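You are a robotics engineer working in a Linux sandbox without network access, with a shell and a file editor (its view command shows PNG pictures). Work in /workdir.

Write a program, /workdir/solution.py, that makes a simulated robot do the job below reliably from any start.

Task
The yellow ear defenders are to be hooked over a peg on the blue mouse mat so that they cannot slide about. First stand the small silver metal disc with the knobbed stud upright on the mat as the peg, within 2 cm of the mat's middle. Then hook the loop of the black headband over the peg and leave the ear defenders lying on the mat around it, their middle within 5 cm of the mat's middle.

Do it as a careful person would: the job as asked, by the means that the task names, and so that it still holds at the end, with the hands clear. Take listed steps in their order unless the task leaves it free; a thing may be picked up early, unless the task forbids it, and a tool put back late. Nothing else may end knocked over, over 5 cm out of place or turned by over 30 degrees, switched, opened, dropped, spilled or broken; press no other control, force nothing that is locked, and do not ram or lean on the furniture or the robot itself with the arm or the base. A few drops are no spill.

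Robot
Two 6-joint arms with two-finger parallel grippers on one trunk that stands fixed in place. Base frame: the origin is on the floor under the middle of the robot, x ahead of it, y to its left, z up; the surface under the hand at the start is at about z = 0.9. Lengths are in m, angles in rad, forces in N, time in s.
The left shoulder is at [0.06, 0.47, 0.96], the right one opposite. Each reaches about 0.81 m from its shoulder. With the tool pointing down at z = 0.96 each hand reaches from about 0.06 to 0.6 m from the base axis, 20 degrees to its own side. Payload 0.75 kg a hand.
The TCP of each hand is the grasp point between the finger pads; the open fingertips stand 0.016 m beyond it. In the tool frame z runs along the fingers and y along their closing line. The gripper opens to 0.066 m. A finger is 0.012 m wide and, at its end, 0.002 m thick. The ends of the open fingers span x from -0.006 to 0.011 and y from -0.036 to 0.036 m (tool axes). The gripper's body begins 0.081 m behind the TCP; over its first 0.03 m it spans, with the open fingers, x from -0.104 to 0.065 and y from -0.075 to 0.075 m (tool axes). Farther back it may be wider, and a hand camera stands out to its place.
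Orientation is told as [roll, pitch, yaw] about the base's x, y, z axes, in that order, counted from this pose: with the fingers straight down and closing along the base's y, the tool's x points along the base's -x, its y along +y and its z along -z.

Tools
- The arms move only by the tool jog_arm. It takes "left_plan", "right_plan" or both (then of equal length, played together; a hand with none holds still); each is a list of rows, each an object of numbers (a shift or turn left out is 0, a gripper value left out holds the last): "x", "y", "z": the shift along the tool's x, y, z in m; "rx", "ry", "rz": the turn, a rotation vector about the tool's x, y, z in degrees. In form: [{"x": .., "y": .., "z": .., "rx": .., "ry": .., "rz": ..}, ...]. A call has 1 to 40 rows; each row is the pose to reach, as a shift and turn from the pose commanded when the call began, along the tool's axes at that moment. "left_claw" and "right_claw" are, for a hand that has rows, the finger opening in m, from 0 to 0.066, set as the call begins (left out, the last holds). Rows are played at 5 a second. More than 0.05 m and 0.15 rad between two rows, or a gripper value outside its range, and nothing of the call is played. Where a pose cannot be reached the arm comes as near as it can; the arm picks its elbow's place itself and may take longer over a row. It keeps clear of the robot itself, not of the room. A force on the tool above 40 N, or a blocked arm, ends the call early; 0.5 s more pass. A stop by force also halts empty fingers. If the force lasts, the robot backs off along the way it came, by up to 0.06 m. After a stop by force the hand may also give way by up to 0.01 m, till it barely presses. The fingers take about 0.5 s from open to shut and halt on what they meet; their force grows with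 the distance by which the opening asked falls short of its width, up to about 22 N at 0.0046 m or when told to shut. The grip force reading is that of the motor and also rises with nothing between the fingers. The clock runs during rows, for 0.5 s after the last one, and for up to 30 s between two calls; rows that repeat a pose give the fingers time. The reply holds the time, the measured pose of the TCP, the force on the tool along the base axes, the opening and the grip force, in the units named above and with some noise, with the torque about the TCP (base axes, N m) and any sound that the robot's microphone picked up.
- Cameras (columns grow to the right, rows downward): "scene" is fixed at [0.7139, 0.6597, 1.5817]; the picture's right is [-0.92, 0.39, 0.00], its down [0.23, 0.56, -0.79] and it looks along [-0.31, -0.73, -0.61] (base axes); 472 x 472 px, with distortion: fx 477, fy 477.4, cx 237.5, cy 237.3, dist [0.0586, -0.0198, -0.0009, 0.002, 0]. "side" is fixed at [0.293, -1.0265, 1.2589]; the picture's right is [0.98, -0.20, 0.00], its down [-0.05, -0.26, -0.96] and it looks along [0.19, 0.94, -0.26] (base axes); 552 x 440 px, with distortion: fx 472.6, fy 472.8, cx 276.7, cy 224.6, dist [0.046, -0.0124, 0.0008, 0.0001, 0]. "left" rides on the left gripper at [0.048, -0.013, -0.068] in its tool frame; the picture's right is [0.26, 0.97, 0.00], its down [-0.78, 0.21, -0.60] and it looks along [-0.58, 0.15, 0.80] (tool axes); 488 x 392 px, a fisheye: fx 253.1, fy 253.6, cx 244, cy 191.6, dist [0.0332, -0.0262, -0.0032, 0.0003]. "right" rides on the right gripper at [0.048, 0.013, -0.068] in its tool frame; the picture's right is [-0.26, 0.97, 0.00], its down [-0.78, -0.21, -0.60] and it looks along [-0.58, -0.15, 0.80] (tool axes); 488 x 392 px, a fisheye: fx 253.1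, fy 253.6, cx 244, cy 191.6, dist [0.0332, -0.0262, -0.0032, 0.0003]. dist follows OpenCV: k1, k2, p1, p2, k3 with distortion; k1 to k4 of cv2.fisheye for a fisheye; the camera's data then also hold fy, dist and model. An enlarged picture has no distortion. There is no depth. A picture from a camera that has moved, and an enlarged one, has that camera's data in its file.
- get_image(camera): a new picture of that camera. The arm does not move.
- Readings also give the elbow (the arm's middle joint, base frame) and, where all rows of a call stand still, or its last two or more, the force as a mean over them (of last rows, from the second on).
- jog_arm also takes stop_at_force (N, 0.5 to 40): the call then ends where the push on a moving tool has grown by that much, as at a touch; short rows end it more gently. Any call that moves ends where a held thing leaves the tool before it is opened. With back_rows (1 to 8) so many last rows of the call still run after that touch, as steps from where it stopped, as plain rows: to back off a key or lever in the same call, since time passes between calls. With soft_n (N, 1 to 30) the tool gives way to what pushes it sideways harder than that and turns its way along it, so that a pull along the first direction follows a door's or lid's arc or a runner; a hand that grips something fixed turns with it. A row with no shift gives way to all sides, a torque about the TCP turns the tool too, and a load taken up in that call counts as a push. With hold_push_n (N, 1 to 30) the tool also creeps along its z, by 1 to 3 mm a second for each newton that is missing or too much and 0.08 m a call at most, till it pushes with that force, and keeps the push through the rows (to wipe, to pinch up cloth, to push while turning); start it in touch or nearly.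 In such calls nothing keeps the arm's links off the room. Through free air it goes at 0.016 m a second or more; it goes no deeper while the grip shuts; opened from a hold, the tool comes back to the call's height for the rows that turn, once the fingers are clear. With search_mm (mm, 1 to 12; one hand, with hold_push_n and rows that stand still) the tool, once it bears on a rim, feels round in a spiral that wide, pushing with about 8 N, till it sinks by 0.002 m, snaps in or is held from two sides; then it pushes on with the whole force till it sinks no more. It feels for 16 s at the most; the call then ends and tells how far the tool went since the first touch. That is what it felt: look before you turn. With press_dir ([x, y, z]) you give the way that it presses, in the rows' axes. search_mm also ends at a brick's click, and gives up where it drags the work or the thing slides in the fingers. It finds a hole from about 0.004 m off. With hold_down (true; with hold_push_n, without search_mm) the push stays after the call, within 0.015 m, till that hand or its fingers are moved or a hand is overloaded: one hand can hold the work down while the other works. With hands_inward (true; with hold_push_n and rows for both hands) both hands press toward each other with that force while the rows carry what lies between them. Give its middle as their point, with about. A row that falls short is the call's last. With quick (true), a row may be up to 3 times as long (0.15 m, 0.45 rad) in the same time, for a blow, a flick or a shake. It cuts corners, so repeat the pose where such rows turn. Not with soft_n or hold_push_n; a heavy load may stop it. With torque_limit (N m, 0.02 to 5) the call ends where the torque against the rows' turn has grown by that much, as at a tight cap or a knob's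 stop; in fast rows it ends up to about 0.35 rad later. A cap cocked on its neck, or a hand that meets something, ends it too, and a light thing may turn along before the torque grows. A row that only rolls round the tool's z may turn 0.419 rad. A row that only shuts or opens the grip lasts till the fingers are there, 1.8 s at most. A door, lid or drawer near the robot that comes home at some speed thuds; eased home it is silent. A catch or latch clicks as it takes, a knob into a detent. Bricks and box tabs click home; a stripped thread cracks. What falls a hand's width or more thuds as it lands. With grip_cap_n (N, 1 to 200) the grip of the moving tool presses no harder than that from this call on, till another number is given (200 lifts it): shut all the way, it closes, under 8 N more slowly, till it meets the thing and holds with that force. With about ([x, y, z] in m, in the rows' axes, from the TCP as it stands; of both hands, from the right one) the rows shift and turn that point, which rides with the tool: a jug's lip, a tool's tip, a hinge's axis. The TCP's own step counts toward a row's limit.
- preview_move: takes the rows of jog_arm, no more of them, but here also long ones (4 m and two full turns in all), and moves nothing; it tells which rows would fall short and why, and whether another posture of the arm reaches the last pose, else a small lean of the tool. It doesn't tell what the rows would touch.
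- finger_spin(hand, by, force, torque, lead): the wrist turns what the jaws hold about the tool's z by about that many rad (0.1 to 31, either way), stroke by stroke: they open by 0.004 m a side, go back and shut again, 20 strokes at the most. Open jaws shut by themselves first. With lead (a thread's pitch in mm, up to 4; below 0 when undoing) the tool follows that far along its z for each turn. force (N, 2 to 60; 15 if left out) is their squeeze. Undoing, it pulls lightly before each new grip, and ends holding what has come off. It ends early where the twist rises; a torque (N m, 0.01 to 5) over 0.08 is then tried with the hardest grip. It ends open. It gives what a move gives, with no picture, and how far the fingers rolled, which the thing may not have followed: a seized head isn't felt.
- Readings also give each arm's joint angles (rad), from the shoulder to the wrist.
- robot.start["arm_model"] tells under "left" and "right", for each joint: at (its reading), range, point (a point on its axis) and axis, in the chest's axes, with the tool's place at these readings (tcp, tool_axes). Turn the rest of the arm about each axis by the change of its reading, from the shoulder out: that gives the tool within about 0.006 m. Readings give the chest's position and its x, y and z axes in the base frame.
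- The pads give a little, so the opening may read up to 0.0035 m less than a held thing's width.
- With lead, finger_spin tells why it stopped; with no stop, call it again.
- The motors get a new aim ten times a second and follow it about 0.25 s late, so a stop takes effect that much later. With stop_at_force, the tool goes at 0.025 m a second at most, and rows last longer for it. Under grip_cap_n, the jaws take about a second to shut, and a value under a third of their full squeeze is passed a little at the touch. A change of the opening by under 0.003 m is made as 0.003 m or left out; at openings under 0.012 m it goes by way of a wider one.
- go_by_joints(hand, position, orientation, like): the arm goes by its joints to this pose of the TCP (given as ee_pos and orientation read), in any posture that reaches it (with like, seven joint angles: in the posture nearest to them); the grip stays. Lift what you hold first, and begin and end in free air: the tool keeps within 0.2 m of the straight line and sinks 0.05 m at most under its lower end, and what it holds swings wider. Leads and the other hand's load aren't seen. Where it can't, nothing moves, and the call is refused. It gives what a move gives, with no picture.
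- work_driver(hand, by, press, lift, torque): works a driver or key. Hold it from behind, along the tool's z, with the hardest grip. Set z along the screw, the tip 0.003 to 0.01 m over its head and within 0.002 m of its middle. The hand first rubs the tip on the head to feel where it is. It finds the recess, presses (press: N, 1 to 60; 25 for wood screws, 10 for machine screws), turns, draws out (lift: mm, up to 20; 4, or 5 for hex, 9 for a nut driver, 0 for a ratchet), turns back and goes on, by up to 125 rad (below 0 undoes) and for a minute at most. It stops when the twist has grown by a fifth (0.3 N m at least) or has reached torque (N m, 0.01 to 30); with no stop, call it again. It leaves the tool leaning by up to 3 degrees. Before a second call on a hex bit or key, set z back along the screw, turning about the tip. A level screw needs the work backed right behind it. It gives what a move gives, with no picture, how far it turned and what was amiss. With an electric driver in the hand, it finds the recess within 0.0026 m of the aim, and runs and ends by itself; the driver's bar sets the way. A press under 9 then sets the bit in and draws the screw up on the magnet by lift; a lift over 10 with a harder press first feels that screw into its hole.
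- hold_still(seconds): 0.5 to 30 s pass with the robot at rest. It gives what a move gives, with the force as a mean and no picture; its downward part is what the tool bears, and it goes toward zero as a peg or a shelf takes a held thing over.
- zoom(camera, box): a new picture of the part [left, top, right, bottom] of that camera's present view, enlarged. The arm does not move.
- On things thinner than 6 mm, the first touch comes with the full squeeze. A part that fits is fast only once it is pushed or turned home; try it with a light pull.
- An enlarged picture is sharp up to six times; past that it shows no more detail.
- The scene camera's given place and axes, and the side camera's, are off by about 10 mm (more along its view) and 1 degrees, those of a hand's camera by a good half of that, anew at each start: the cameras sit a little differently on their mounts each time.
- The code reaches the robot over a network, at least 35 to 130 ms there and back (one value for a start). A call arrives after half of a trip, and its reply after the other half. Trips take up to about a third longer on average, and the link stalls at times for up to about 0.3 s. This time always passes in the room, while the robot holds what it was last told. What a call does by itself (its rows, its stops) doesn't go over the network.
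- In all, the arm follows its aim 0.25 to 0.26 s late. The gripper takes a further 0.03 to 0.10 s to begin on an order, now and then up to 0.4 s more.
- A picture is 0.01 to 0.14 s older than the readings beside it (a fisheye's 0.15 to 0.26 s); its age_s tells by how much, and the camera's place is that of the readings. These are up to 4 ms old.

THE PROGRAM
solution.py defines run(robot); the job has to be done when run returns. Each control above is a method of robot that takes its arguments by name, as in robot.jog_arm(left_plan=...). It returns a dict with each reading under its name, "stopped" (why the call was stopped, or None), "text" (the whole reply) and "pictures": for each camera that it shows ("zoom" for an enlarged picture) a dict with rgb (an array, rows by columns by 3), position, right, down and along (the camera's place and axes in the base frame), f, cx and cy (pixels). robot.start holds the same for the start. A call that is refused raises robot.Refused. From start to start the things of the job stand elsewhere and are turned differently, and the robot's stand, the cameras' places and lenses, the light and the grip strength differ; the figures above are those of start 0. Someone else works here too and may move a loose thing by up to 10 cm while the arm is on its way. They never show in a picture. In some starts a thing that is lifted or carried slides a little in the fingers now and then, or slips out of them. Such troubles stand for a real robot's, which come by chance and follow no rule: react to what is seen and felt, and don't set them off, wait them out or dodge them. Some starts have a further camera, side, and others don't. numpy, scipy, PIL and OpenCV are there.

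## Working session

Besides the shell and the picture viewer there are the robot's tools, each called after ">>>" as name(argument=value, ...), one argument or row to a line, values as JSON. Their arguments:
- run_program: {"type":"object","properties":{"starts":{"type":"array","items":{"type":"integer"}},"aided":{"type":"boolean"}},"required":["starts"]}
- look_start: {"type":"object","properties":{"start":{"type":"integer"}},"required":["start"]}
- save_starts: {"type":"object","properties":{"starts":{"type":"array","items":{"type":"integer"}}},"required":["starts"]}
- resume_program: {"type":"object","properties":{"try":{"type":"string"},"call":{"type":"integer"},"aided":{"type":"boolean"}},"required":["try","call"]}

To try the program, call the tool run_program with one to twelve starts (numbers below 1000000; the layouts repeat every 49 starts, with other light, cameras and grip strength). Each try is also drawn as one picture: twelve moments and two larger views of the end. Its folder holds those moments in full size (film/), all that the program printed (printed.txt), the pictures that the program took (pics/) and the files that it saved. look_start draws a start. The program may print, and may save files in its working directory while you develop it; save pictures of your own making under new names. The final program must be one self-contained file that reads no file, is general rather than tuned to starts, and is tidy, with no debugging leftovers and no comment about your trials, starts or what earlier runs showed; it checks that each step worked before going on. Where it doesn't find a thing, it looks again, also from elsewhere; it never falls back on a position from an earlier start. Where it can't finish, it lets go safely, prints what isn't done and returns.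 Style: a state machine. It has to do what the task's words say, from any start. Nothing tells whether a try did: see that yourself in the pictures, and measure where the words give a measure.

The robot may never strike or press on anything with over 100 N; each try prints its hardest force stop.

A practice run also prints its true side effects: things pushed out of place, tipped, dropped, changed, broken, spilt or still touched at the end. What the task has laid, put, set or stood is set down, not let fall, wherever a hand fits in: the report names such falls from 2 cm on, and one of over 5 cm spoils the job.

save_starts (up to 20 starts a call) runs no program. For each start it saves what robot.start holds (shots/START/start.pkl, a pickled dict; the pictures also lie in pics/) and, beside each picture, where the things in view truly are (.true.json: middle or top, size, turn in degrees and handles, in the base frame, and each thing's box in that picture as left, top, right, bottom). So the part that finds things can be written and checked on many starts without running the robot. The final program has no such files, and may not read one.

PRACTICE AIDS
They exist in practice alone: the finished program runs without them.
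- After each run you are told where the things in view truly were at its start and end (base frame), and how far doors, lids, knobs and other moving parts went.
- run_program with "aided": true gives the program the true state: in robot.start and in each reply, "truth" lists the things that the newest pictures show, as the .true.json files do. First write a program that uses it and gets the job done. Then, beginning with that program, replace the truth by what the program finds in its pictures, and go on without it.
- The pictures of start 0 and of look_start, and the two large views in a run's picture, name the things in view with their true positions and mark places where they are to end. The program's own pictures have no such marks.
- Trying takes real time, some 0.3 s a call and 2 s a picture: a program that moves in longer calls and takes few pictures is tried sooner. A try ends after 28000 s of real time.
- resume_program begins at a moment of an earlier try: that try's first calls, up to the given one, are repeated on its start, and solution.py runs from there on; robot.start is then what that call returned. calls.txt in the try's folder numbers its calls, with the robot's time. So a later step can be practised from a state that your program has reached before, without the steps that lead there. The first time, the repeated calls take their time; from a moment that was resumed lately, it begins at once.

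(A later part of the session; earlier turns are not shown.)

```bash
cd /workdir && ls && ls src dev && wc -l src/*.py && cat dev/build.sh
```

```text
__pycache__
dev
mont.py
pics
runs
shots
solution.py
src
start0
summ.py
summ2.py
dev:
a5.py
an.py
build.sh
cal1.pkl
cal1.py
calls.py
common.py
e1.py
e2.py
e3.py
e4.py
e5.py
e6.py
e7.py
e8.py
ear.pkl
earfit.py
fault.py
fault2.py
fing.pkl
fing.py
fing2.py
kin0.py
lib0.py
log.py
noside.py
rec.py
solution_015.py
src_018
t_bk.py
t_bk2.py
t_dark.py
t_far.py
t_fixed.py
t_flip.py
t_fr.py
t_free.py
t_hang.py
t_hold.py
t_p3.py
t_plan.py
t_plan2.py
t_plan3.py
t_reach.py
t_reach2.py
t_resight.py
t_sv.py
t_sv2.py
t_view.py
tile.py
tr.py
v1.py
v2.py
v3.py

src:
10_geometry.py
20_models.py
30_vision.py
40_search.py
45_room.py
50_arms.py
60_plans.py
70_scene.py
80_job.py
   99 src/10_geometry.py
   95 src/20_models.py
  175 src/30_vision.py
  176 src/40_search.py
   66 src/45_room.py
  237 src/50_arms.py
  278 src/60_plans.py
  149 src/70_scene.py
  329 src/80_job.py
 1604 total
#!/bin/bash
# build.sh [extra dev files]  -> solution.py
cd /workdir; python3 - "$@" <<'PY'
import glob,sys
open('solution.py','w').write('\n\n\n'.join(open(f).read().strip('\n') for f in sorted(glob.glob('src/*.py'))+sys.argv[1:])+'\n')
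PY
python3 -m py_compile solution.py && wc -l solution.py
```

```bash
cd /workdir && cat src/10_geometry.py src/20_models.py
```

```text
"""Stand the metal peg on the mouse mat, then hook the ear defenders' headband over it.

Things are found by fitting simple solid models to the pictures: coarsely with the fixed
cameras, finely with the camera of the hand that is about to act. A planner picks grips
that the arms can reach and, where no single arm reaches both ends of a carry, a place on
the bench at which the other arm takes over. A state machine runs and checks the steps.
"""
import copy
import functools
import itertools
from collections import namedtuple

import cv2
import numpy as np
from scipy.ndimage import map_coordinates
from scipy.spatial.transform import Rotation

BENCH = 0.9
DEG = np.pi / 180


# ---------------------------------------------------------------- poses (4 x 4 matrices)

def wrap(angle):
    return (angle + np.pi) % (2 * np.pi) - np.pi


def shift(x=0.0, y=0.0, z=0.0):
    x, y, z = np.broadcast_arrays(x, y, z)
    pose = np.tile(np.eye(4), x.shape + (1, 1))
    pose[..., :3, 3] = np.stack([x, y, z], -1)
    return pose


def turn(axis, angle):
    i, j = {"x": (1, 2), "y": (2, 0), "z": (0, 1)}[axis]
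    pose = np.tile(np.eye(4), np.shape(angle) + (1, 1))
    pose[..., i, i] = pose[..., j, j] = np.cos(angle)
    pose[..., j, i] = np.sin(angle)
    pose[..., i, j] = -np.sin(angle)
    return pose


def make_pose(rotation, position):
    pose = np.eye(4)
    pose[:3, :3] = rotation.as_matrix()
    pose[:3, 3] = position
    return pose


def nudge(rotvec, offset=(0.0, 0.0, 0.0)):
    return make_pose(Rotation.from_rotvec(rotvec), offset)


def inverse(pose):
    return np.linalg.inv(pose)


def apply(pose, points):
    """Points (n x 3) carried by one pose or by an array of poses."""
    return points @ np.swapaxes(pose[..., :3, :3], -1, -2) + pose[..., None, :3, 3]


def rotvec_of(pose):
    return Rotation.from_matrix(pose[:3, :3]).as_rotvec()


def lying(x, y, yaw, z=BENCH):
    return shift(x, y, z) @ turn("z", yaw)


def yaw_of(pose):
    return np.arctan2(pose[..., 1, 0], pose[..., 0, 0])


def spot(pose):
    return pose[..., :2, 3]


def gap(a, b):
    """Level distance between two poses."""
    return np.linalg.norm(spot(a) - spot(b), axis=-1)


def tipped(pose):
    """The turn about a level axis that would stand a pose upright."""
    axis = np.cross(pose[:3, 2], [0, 0, 1])
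    return axis * np.arccos(np.clip(pose[2, 2], -1, 1)) / (np.linalg.norm(axis) + 1e-12)


def turned_about(pivot, rotvec):
    return nudge(rotvec, pivot) @ shift(*-pivot)


def circle(radius, z, count=32):
    angles = np.linspace(0, 2 * np.pi, count, endpoint=False)
    return np.c_[radius * np.cos(angles), radius * np.sin(angles), np.full(count, z)]


# ---------------------------------------------------------------- shapes (lists of convex pieces)

YELLOW, BLUE, BLACK, SHADE, PLAIN = range(5)
Piece = namedtuple("Piece", "points colour part anchor flat")

MAT_HALF = np.array([0.15, 0.10])
MAT_THICKNESS = 0.004
PEG_RADIUS, PEG_HEIGHT, DISC_HEIGHT = 0.025, 0.044, 0.02
BEAKER_RADIUS, BEAKER_HEIGHT = 0.045, 0.11
BAND_RADIUS, BAND_HALF_WIDTH, BAND_END = 0.0545, 0.0164, 112 * DEG
# The ear defenders' frame lies on the bench under their middle, with y toward the band's crown.
# They rest on the cups and on the band's edge, so the band's own frame is pitched.
LOOP_Y = 0.037
BAND_FRAME = shift(0, 0, 0.0327) @ turn("x", -10.2 * DEG) @ shift(0, LOOP_Y, 0)


def solid(points, colour, part, anchor=None, flat=False):
    points = np.asarray(points, float)
    return Piece(points, colour, part, points.mean(0) if anchor is None else np.asarray(anchor), flat)


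def box(xs, ys, zs):
    return np.array([[x, y, z] for x in xs for y in ys for z in zs])


def mat_shape():
    corners = MAT_HALF * [[1, 1], [-1, 1], [-1, -1], [1, -1]]
    border = np.vstack([np.linspace(corners[k - 1], corners[k], 30, endpoint=False) for k in range(4)])
    return [solid(np.c_[border, np.full(len(border), z)], BLUE, "mat", flat=True) for z in (0, MAT_THICKNESS)]


def peg_shape():
    def drum(part, order, *rings):
        return solid(np.vstack([circle(*ring) for ring in rings]), PLAIN, part, (0, 0, 0.005 * order))

    return [drum("disc", 0, (PEG_RADIUS, 0.0005), (PEG_RADIUS, DISC_HEIGHT - 0.001)),
            drum("face", 1, (PEG_RADIUS - 0.0008, DISC_HEIGHT)),
            drum("neck", 2, (0.005, DISC_HEIGHT), (0.005, 0.034)),
            drum("knob", 3, (0.009, 0.0345), (0.009, PEG_HEIGHT - 0.001)),
            drum("top", 4, (0.0083, PEG_HEIGHT))]


def ears_shape():
    pieces = []
    oval = circle(1.0, 0.0, 28)[:, :2] * [0.05, 0.0406]
    cups = BAND_FRAME @ shift(0, -0.0838, 0)
    cushion = [(0.0127, 0.82), (0.0176, 1.0), (0.0277, 1.0)]
    shell = [(0.0277, 1.0), (0.0364, 0.984), (0.0517, 0.863), (0.0612, 0.467)]
    for side in (-1, 1):
        for rings, colour, part, anchor in ((cushion, BLACK, "black", 0.02), (shell, YELLOW, f"shell{side}", 0.0354)):
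            points = np.vstack([np.c_[np.full(len(oval), side * x), oval * size] for x, size in rings])
            pieces.append(solid(apply(cups, points), colour, part, apply(cups, np.array([[side * anchor, 0, 0]]))[0]))
    section = np.array([(side * depth, share * BAND_HALF_WIDTH) for side in (-1, 1)
                        for depth, share in ((0.0018, -1.0), (0.0035, -0.5), (0.0035, 0.5), (0.0018, 1.0))])
    slices = []
    for angle in np.linspace(-BAND_END, BAND_END, 17):
        taper = 0.45 if np.isclose(abs(angle), BAND_END) else 1.0
        radius = BAND_RADIUS + section[:, 0]
        slices.append(np.c_[0.985 * radius * np.sin(angle), 1.005 * radius * np.cos(angle), taper * section[:, 1]])
    for pair in zip(slices, slices[1:]):
        pieces.append(solid(apply(BAND_FRAME, np.vstack(pair)), BLACK, "black"))
    return pieces


def band_raised(poses, pitch):
    """Poses of the ear defenders, tipped about the cups so that the headband rises."""
    return poses @ shift(y=-0.05) @ turn("x", pitch) @ shift(y=0.05)


def off_loop(ears, peg):
    """How far the peg is from the middle of the headband's loop."""
    return gap(ears @ shift(y=LOOP_Y), peg)


def finger_shape(opening):
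    tip = np.vstack([box((-0.0023, 0.0073), (0, 0.002), (0.0183,)),
                     [[0.019, 0, -0.03], [0.018, 0.026, -0.033], [-0.021, 0, -0.035], [-0.01, 0.03, -0.035]]])
    knuckle = np.vstack([box((-0.021, 0.024), (0, 0.033), (-0.035,)), box((-0.033, 0.026), (0, 0.035), (-0.066,))])
    return [solid((points + [0, opening / 2, 0]) * [1, side, 1], BLACK, "hand")
            for side in (-1, 1) for points in (tip, knuckle)]


MAT, PEG, EARS = mat_shape(), peg_shape(), ears_shape()
BEAKER = [solid(circle(BEAKER_RADIUS - 0.003, BEAKER_HEIGHT), SHADE, "mouth")]
# In the tool frame: the gripper's body, and the brackets that stand out from it.
HAND_BOXES = [((-0.035, 0.035), (-0.075, 0.075), (-0.115, -0.068)),
              ((-0.04, 0.04), (-0.04, 0.04), (-0.22, -0.115)),
              ((0.035, 0.065), (-0.028, 0.028), (-0.095, -0.06)),
              ((-0.104, -0.035), (-0.028, 0.028), (-0.14, -0.088))]
# The fingertips' outline as the hand's camera sees it: x, distance from the pad, z.
TIP_LINES = np.array([[[0.0142, 0.0187, -0.018], [0.0073, 0.002, 0.0183]],
                      [[0.0073, 0.0, 0.0183], [-0.0023, 0.0, 0.0183]],
                      [[-0.0023, 0.0, 0.0183], [-0.0153, 0.0036, -0.018]]])
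```

```bash
cd /workdir && cat src/30_vision.py src/40_search.py src/45_room.py
```

```text
# ---------------------------------------------------------------- pictures

def ramp(value, low, high):
    return np.clip((value - low) / (high - low), 0.0, 1.0)


def sample(image, uv):
    return map_coordinates(image, [uv[..., 1], uv[..., 0]], order=1, mode="nearest")


def look_up(image, uv, outside=0):
    column, row = np.moveaxis(np.rint(uv).astype(int), -1, 0)
    height, width = image.shape
    inside = (column >= 0) & (column < width) & (row >= 0) & (row < height)
    return np.where(inside, image[row.clip(0, height - 1), column.clip(0, width - 1)], outside)


class View:
    """A picture with its camera, a map per colour and a mask of what the robot hides."""

    def __init__(self, picture):
        axes = np.array([picture[name] for name in ("right", "down", "along")]).T
        self.pose = make_pose(Rotation.from_matrix(axes), picture["position"])
        self.focal = np.array([picture["f"], picture.get("fy", picture["f"])])
        self.centre = np.array([picture["cx"], picture["cy"]])
        self.dist = np.asarray(picture.get("dist", np.zeros(5)), float)
        self.fisheye = picture.get("model") == "fisheye"
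        rgb = cv2.GaussianBlur(np.asarray(picture["rgb"], np.float32), (0, 0), 0.7)
        self.size = rgb.shape[:2]
        red, green, blue = np.moveaxis(rgb / self.bench_colour(rgb), -1, 0)
        peak = np.maximum(np.maximum(red, green), blue)
        self.maps = {
            YELLOW: ramp((np.minimum(red, green) - blue) / (peak + 0.08), 0.12, 0.36) * ramp(peak, 0.15, 0.3),
            BLUE: ramp((blue - red) / (blue + 0.08), 0.18, 0.48) * ramp(blue, 0.15, 0.3),
            BLACK: 1 - ramp(peak, 0.25, 0.6),
            PLAIN: np.log(0.6 * red + 0.4 * green + 0.15),
        }
        self.maps[SHADE] = -2.5 * self.maps[PLAIN]
        self.maps[BLACK] *= 1 - np.maximum(self.maps[YELLOW], self.maps[BLUE])
        self.levelled = False
        self.hidden = np.zeros(self.size, np.uint8)
        if self.fisheye:
            rows, columns = np.indices(self.size)
            self.hidden[np.hypot(columns - self.centre[0], rows - self.centre[1]) > 0.99 * self.focal[0]] = 1

    @staticmethod
    def bench_colour(rgb):
        pixels = rgb[::3, ::3].reshape(-1, 3)
        pale = pixels[pixels.min(1) > 0.62 * pixels.max(1)]
        level = pale.sum(1)
        return np.median(pale[level >= 0.72 * np.percentile(level, 95)], 0) + 1.0

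    def pixels(self, points, pose=None):
        """Picture places of points given in the base frame, or in the frame of pose."""
        local = inverse(self.pose) if pose is None else inverse(self.pose) @ pose
        x, y, z = np.moveaxis(points @ local[:3, :3].T + local[:3, 3], -1, 0)
        k = self.dist
        if self.fisheye:
            radius = np.hypot(x, y) + 1e-12
            angle = np.arctan2(radius, z)
            s = np.minimum(angle, 1.25) ** 2
            scale = angle * (1 + s * (k[0] + s * (k[1] + s * (k[2] + s * k[3])))) / radius
            u, v = x * scale, y * scale
        else:
            x, y = x / np.maximum(z, 0.03), y / np.maximum(z, 0.03)
            s = np.minimum(x * x + y * y, 1.0)
            scale = 1 + s * (k[0] + s * (k[1] + s * k[4]))
            u = x * scale + 2 * k[2] * x * y + k[3] * (s + 2 * x * x)
            v = y * scale + 2 * k[3] * x * y + k[2] * (s + 2 * y * y)
        return np.stack([u, v], -1) * self.focal + self.centre

    def level(self, correction):
        self.pose, self.levelled = correction @ self.pose, True

    def shows(self, uv):
        return look_up(self.hidden, uv, outside=1) == 0

    def scale_at(self, point):
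        """Pixels per metre at a point."""
        return self.focal[0] / np.linalg.norm(point - self.pose[:3, 3])

    def hide(self, shape, pose, margin=3):
        mask = (draw(self, shape, pose)[0] > 0).astype(np.uint8)
        self.hidden |= cv2.dilate(mask, np.ones((2 * margin + 1, 2 * margin + 1), np.uint8))


# ---------------------------------------------------------------- fitting models to pictures

Edges = namedtuple("Edges", "points normals colours")
Fit = namedtuple("Fit", "values covariance score count")


def draw(view, shape, pose):
    """Paints the pieces far to near; gives their numbers per pixel and their rims in that order."""
    eye = (inverse(pose) @ view.pose)[:3, 3]
    numbers = np.zeros(view.size, np.uint8)
    rims = []
    for piece in sorted(shape, key=lambda piece: -np.linalg.norm(piece.anchor - eye)):
        uv = view.pixels(piece.points, pose).clip(-2e4, 2e4)
        rim = slice(None) if piece.flat else cv2.convexHull(uv.astype(np.float32), returnPoints=False)[:, 0]
        rims.append((piece, piece.points[rim], uv[rim]))
        cv2.fillPoly(numbers, [np.rint(uv[rim] * 16).astype(np.int32)], len(rims), shift=4)
    return numbers, rims


def outline(view, shape, pose, spacing=2.5, masked=True):
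    """Points along the edges that a shape should show in a picture."""
    numbers, rims = draw(view, shape, pose)
    parts = np.array([""] + [piece.part for piece, _, _ in rims])
    found = []
    for number, (piece, points, uv) in enumerate(rims, 1):
        steps = np.roll(uv, -1, 0) - uv
        lengths = np.linalg.norm(steps, axis=1) + 1e-9
        ends = np.cumsum(lengths)
        along = np.arange(spacing / 2, ends[-1], max(spacing, ends[-1] / 600))
        k = np.searchsorted(ends, along)
        share = (1 - (ends[k] - along) / lengths[k])[:, None]
        winding = np.sign(np.sum(uv[:, 0] * steps[:, 1] - uv[:, 1] * steps[:, 0]))
        normals = winding * steps[k, ::-1] * [1, -1] / lengths[k, None]
        at = uv[k] + share * steps[k]
        beyond = look_up(numbers, at + 1.8 * normals)
        seen = (look_up(numbers, at - normals) == number) & (beyond < number) & (parts[beyond] != piece.part)
        if masked:
            seen &= view.shows(at + 2 * normals) & view.shows(at - 2 * normals)
        places = points[k] + share * (np.roll(points, -1, 0) - points)[k]
        found.append((places[seen], normals[seen], np.full(seen.sum(), piece.colour)))
    return Edges(*(np.concatenate(column) for column in zip(*found)))


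def find_edges(view, uv, edges, reach):
    """For each edge point, how far along its normal the picture has such an edge, and how clearly."""
    steps = np.arange(-reach - 1, reach + 1.1, 0.5)
    line = uv[:, None] + steps[:, None] * edges.normals[:, None]
    fall = np.zeros((len(uv), len(steps) - 4))
    for colour in np.unique(edges.colours):
        chosen = edges.colours == colour
        profile = sample(view.maps[colour], line[chosen])
        drop = profile[:, :-4] - profile[:, 4:]
        fall[chosen] = np.abs(drop) / 0.07 if colour == PLAIN else drop / 0.25
    steps = steps[2:-2]
    fall *= view.shows(line[:, 2:-2])
    peak = (fall[:, 1:-1] >= fall[:, :-2]) & (fall[:, 1:-1] > fall[:, 2:])
    merit = np.tanh(fall[:, 1:-1] / 2) * (1 - 0.6 * (steps[1:-1] / reach) ** 2) * peak
    best, rows = merit.argmax(1) + 1, np.arange(len(uv))
    before, here, after = (fall[rows, best + k] for k in (-1, 0, 1))
    fraction = np.clip(0.5 * (before - after) / np.minimum(before - 2 * here + after, -1e-6), -0.5, 0.5)
    return steps[best] + 0.5 * fraction, ramp(here, 0.3, 1.0) * (merit.max(1) > 0)


def align(view, edges_at, place, start, mean, covariance, reaches):
    """Finds the values for which the edges, posed by place(values), lie on the picture's edges.

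    mean and covariance tell what is known beforehand; the score is the share of edges met.
    """
    values, prior = np.array(start, float), np.linalg.inv(covariance)
    for reach in reaches:
        edges = edges_at(place(values))
        if len(edges.points) < 12:
            return Fit(values, covariance, 0.0, 0)
        uv = view.pixels(edges.points, place(values))
        offsets, clarity = find_edges(view, uv, edges, reach)
        slopes = np.stack([((view.pixels(edges.points, place(values + step)) - uv) * edges.normals).sum(1)
                           for step in 1e-5 * np.eye(len(values))], 1) / 1e-5
        change = np.zeros(len(values))
        for tolerance in reach * np.array([0.8, 0.5, 0.3, 0.2]):
            misses = offsets - slopes @ change
            weights = clarity / (1 + (misses / max(tolerance, 0.6)) ** 2) ** 2 / max(1.5, 0.6 * reach) ** 2
            normal = slopes.T @ (weights[:, None] * slopes) + prior
            change = np.linalg.solve(normal, slopes.T @ (weights * offsets) + prior @ (mean - values))
        values = values + change
    limit = max(1.3, 0.0012 * view.scale_at(apply(place(values), edges.points).mean(0)))
    met = clarity * (np.abs(offsets - slopes @ change) < limit)
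    return Fit(values, np.linalg.inv(normal), float(met.mean()), len(met))


# ---------------------------------------------------------------- finding things without a first guess

WORK_AREA = ((0.18, 0.86), (-0.55, 0.7))


def bench_grid(step, area=WORK_AREA):
    (x0, x1), (y0, y1) = area
    xs, ys = np.meshgrid(np.arange(x0, x1, step), np.arange(y0, y1, step), indexing="ij")
    return np.stack([xs, ys, np.full(xs.shape, BENCH)], -1)


def colour_patches(view, colour, height, least, step=0.005):
    """The patches of a colour on a level plane, largest first, each as its points."""
    grid = bench_grid(step) + [0, 0, height]
    uv = view.pixels(grid)
    mask = ((look_up(view.maps[colour], uv) > 0.6) & view.shows(uv)).astype(np.uint8)
    mask = cv2.morphologyEx(mask, cv2.MORPH_OPEN, np.ones((2, 2), np.uint8))
    joined = cv2.dilate(mask, np.ones((13, 13), np.uint8)) if colour == YELLOW else mask
    count, labels = cv2.connectedComponents(joined)
    patches = [grid[(labels == k) & (mask > 0)][:, :2] for k in range(1, count)]
    return sorted((p for p in patches if len(p) * step ** 2 > least), key=len, reverse=True)


def guess_mat(view):
    """Poses at which a blue patch of about the mat's size lies."""
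    guesses = []
    for patch in colour_patches(view, BLUE, MAT_THICKNESS, 0.015)[:4]:
        middle, sides, angle = cv2.minAreaRect(patch.astype(np.float32))
        for quarter in (0, 1):
            slack = MAT_HALF - np.roll(sides, quarter) / 2
            if slack.min() < -0.025:
                continue
            ways = [(0,) if s < 0.012 else (-s, s) for s in slack]
            base = lying(*middle, (angle + 90 * quarter) * DEG)
            guesses += [base @ shift(dx, dy) for dx in ways[0] for dy in ways[1]]
    return guesses


def paint(view, shape, pose):
    """Which colour each pixel should have; -1 beside the shape."""
    numbers, rims = draw(view, shape, pose)
    return np.array([-1] + [piece.colour for piece, _, _ in rims], np.int8)[numbers]


def guess_ears(view):
    """The poses at which the ear defenders best explain a yellow patch and the black next to it."""
    guesses = []
    for patch in colour_patches(view, YELLOW, 0.05, 0.001)[:2]:
        middle = np.r_[patch.mean(0), BENCH + 0.05]
        around = view.pixels(np.vstack([middle + circle(0.2, z) for z in (-0.05, 0.04)]))
        low = np.clip(around.min(0), 0, np.array(view.size[::-1]) - 2).astype(int)
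        high = np.maximum(around.max(0).astype(int), low + 2)
        window = np.s_[low[1]:high[1], low[0]:high[0]]
        shown = view.hidden[window] == 0
        merits = {YELLOW: (2.0 * view.maps[YELLOW][window] - 0.8) * shown,
                  BLACK: (view.maps[BLACK][window] - 0.6) * shown}
        span = max(2, int(0.045 * view.scale_at(middle)))
        level = view.pixels(middle + [[0.01, 0, 0], [0, 0.01, 0]]) - view.pixels(middle)
        for yaw in np.arange(0, 360, 15) * DEG:
            pose = lying(*middle[:2], yaw) @ shift(0, 0.045)
            colours = paint(view, EARS, pose)[window]
            total = sum(cv2.matchTemplate(np.pad(np.float32(merit), span), np.float32(colours == colour), cv2.TM_CCORR)
                        for colour, merit in merits.items())
            _, merit, _, corner = cv2.minMaxLoc(total)
            move = 0.01 * np.linalg.solve(level.T, np.array(corner, float) - span)
            guesses.append((merit, shift(*move) @ pose))
    return [pose for _, pose in sorted(guesses, key=lambda guess: -guess[0])[:4]]


def guess_round(view, shape, area, floor, count):
    """The places in an area where the edges of an upright round shape are best met."""
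    step = max(0.003, 1.6 / view.scale_at(np.r_[np.mean(area, axis=1), BENCH]))
    grid = bench_grid(step, area)
    grid[..., 2] = floor(grid)
    blur = cv2.GaussianBlur(view.maps[PLAIN], (0, 0), 0.8)
    slope = [cv2.Sobel(blur, cv2.CV_32F, *order) / 8 for order in ((1, 0), (0, 1))]
    merits = np.zeros(grid.shape[:2], np.float32)
    eye = view.pose[:3, 3]
    block = max(4, int(0.12 * (eye[2] - BENCH) / step))
    for i in range(0, grid.shape[0], block):
        for j in range(0, grid.shape[1], block):
            places = grid[i:i + block, j:j + block]
            middle = places.mean((0, 1))
            if not view.shows(view.pixels(places + [0, 0, 0.02])).any():
                continue
            edges = outline(view, shape, shift(*middle), max(2.0, 0.008 * view.scale_at(middle)), masked=False)
            if len(edges.points) < 12:
                continue
            uv = view.pixels(places[..., None, :] + edges.points)
            du, dv = (look_up(part, uv) for part in slope)
            across = du * edges.normals[:, 0] + dv * edges.normals[:, 1]
            across = np.where(edges.colours == PLAIN, np.abs(across), across)
            along = np.abs(du * edges.normals[:, 1] - dv * edges.normals[:, 0])
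            seen = view.shows(uv)
            met = np.clip((across - 1.5 * along) / (np.abs(across) + along + 0.012), -0.3, 1.0) * seen
            merits[i:i + block, j:j + block] = met.sum(-1) / np.maximum(seen.sum(-1), 0.6 * len(edges.points))
    peaks = (merits == cv2.dilate(merits, np.ones((9, 9), np.uint8))) & (merits > 0.12)
    order = np.argsort(-merits[peaks])[:count]
    return [shift(*place) for place in grid[peaks][order]]


def find_mount(view, tool, opening):
    """The hand camera's true pose in the tool frame, from where it sees the two fingertips."""
    shares = np.linspace(0.12, 0.88, 12)[:, None, None]
    lines = (TIP_LINES[:, 0] + shares * (TIP_LINES[:, 1] - TIP_LINES[:, 0]) + [0, opening / 2, 0]).reshape(-1, 3)
    onward = np.tile(TIP_LINES[:, 1] - TIP_LINES[:, 0], (len(shares), 1)) * 0.01
    sides = np.repeat([-1, 1], len(lines))[:, None]
    mirror = np.c_[np.ones(len(sides)), sides, np.ones(len(sides))]
    points, onward = np.tile(lines, (2, 1)) * mirror, np.tile(onward, (2, 1)) * mirror
    heading = view.pixels(points + onward, tool) - view.pixels(points, tool)
    normals = sides * heading[:, ::-1] * [-1, 1] / np.linalg.norm(heading, axis=1, keepdims=True)
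    edges = Edges(points, normals, np.full(len(points), SHADE))
    told = inverse(tool) @ view.pose

    def place(values):
        return view.pose @ nudge(values[:3], values[3:]) @ inverse(told)

    aside = np.arange(-0.016, 0.0161, 0.001)
    moves = np.stack(np.meshgrid(aside, aside, np.arange(-0.027, 0.03, 0.003)), -1).reshape(-1, 3)
    uv = view.pixels(points[::2] + (moves @ told[:3, :3].T)[:, None], tool)
    light = view.maps[PLAIN]
    contrast = np.clip(look_up(light, uv + 3 * normals[::2]) - look_up(light, uv - 3 * normals[::2]), -0.3, 1.0)
    spread = np.diag([0.007] * 3 + [0.005, 0.005, 0.009]) ** 2
    fit = align(view, lambda pose: edges, place, np.r_[0, 0, 0, moves[contrast.mean(1).argmax()]],
                np.zeros(6), spread, (5, 4, 3, 3))
    return told @ inverse(nudge(fit.values[:3], fit.values[3:])), fit.score


def fit_lying(view, shape, guess, pivot, doubt, reaches):
    """Fits a thing that lies level, together with the camera's errors in aim (about pivot) and height.

    doubt is the covariance of x, y, yaw, the three errors in aim and the one in height.
    Gives the thing's pose, the correction of the camera's pose and the fit.
    """
    def thing(values):
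        return shift(*values[:2]) @ guess @ turn("z", values[2])

    def correction(values):
        return nudge(values[3:6], pivot + [0, 0, values[6]]) @ shift(*-pivot)

    def pictured(values):
        return inverse(correction(values)) @ thing(values)

    fit = align(view, lambda pose: outline(view, shape, pose), pictured, np.zeros(7), np.zeros(7), doubt, reaches)
    return thing(fit.values), correction(fit.values), fit


# ---------------------------------------------------------------- tests that a fit is the thing
# Each gives a backing: 0 where the picture speaks against the fit, 1 or more where it bears it out.

def beaker_backing(view, beaker):
    """The camera has to look steeply into a mouth that is darker than what lies around it."""
    x, y, z = view.pose[:3, 3] - beaker[:3, 3] - [0, 0, BEAKER_HEIGHT]
    inner, outer = (view.pixels(circle(share * BEAKER_RADIUS, BEAKER_HEIGHT), beaker) for share in (0.6, 1.25))
    seen = view.shows(inner) & view.shows(outer)
    steps = look_up(view.maps[PLAIN], outer) - look_up(view.maps[PLAIN], inner)
    return float(np.hypot(x, y) < 1.5 * z and seen.sum() > 8 and np.percentile(steps[seen], 25) > 0.15)


def peg_backing(view, peg):
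    """The peg stands on the bench or the mat, not on the robot's black frame."""
    uv = view.pixels(circle(1.6 * PEG_RADIUS, 0.01), peg)
    black = look_up(view.maps[BLACK], uv[view.shows(uv)]) > 0.7
    return float(black.sum() <= 0.6 * len(black))


def ears_backing(view, ears):
    """The cups fit just as well back to front, so the headband has to show dark where the fit has it."""
    angles = np.linspace(-100, 100, 21) * DEG
    uv = view.pixels(BAND_RADIUS * np.c_[np.sin(angles), np.cos(angles), 0 * angles], ears @ BAND_FRAME)
    cups = draw(view, EARS[:4], ears)[0]
    uv = uv[view.shows(uv) & (look_up(cups, uv) == 0)]
    around = np.vstack([np.zeros(3), circle(0.005 * view.scale_at(ears[:3, 3]), 0.0, 8)])[:, :2]
    dark = look_up(view.maps[BLACK], uv[:, None] + around).max(1) > 0.5
    surplus = dark.sum() - (~dark).sum()
    return 1 + 0.02 * (surplus - 3) if surplus > -4 else 0.0


# ---------------------------------------------------------------- room around things

@functools.lru_cache(maxsize=None)
def hand_points(opening):
    """Points on the outside of a hand, in the tool frame."""
    points = []
    for piece in finger_shape(opening)[::2]:
        points += [np.linspace(*piece.points[[tip, root]], 5) for tip, root in ((0, 6), (1, 7), (2, 4), (3, 5))]
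    points += [piece.points[4:] for piece in finger_shape(opening)[1::2]]
    for xs, ys, zs in HAND_BOXES:
        points.append(box(np.linspace(*xs, 3), np.linspace(*ys, 5 if ys[1] > 0.05 else 2), zs))
    return np.vstack(points)


def off_drum(points, radius, height):
    beside, above = np.hypot(points[..., 0], points[..., 1]) - radius, points[..., 2] - height
    return np.where((beside > 0) & (above > 0), np.hypot(beside, above), np.maximum(beside, above))


def off_peg(points):
    return np.minimum(off_drum(points, PEG_RADIUS, DISC_HEIGHT), off_drum(points, 0.011, PEG_HEIGHT))


def off_beaker(points):
    return off_drum(points, BEAKER_RADIUS + 0.02, BEAKER_HEIGHT + 0.01)


def off_cups(points):
    x, y, z = np.moveaxis(points - [0, -0.046, 0.045], -1, 0)
    size = ((x / 0.063) ** 4 + ((y / 0.05) ** 2 + (z / 0.04) ** 2) ** 2) ** 0.25 + 1e-9
    return np.sqrt(x * x + y * y + z * z) * (1 - 1 / size)


def off_ears(points):
    x, y, z = np.moveaxis(points - [0, LOOP_Y, 0], -1, 0)
    return np.minimum(off_cups(points), np.maximum(np.abs(np.hypot(x, y) - BAND_RADIUS) - 0.005, z - 0.047)) - 0.008


# For each thing: how far around it room is measured, and the distance of points in its own frame.
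DISTANCES = {"peg": (0.09, off_peg), "beaker": (0.17, off_beaker), "ears": (0.17, off_ears)}


def without(things, name):
    return {other: pose for other, pose in things.items() if other != name}


def clearance(points, things):
    """The least distance of each set of points (... x n x 3) from the things that stand up from the bench."""
    least = np.full(points.shape[:-1], 0.1)
    for name in DISTANCES.keys() & things.keys():
        (x, y, z), (span, distance) = things[name][:3, 3], DISTANCES[name]
        near = (np.abs(points[..., 0] - x) < span) & (np.abs(points[..., 1] - y) < span) & (points[..., 2] < z + span)
        least[near] = np.minimum(least[near], distance(apply(inverse(things[name]), points[near])))
    return least.min(-1)


def mat_overhang(mat, points):
    """How far points lie beyond the mat's edge; below zero on it."""
    return (np.abs(apply(inverse(mat), points)[..., :2]) - MAT_HALF).max(-1)


def floor_under(things, points):
    on_mat = mat_overhang(things["mat"], points) < 0 if "mat" in things else np.zeros(points.shape[:-1])
    return BENCH + MAT_THICKNESS * on_mat
```

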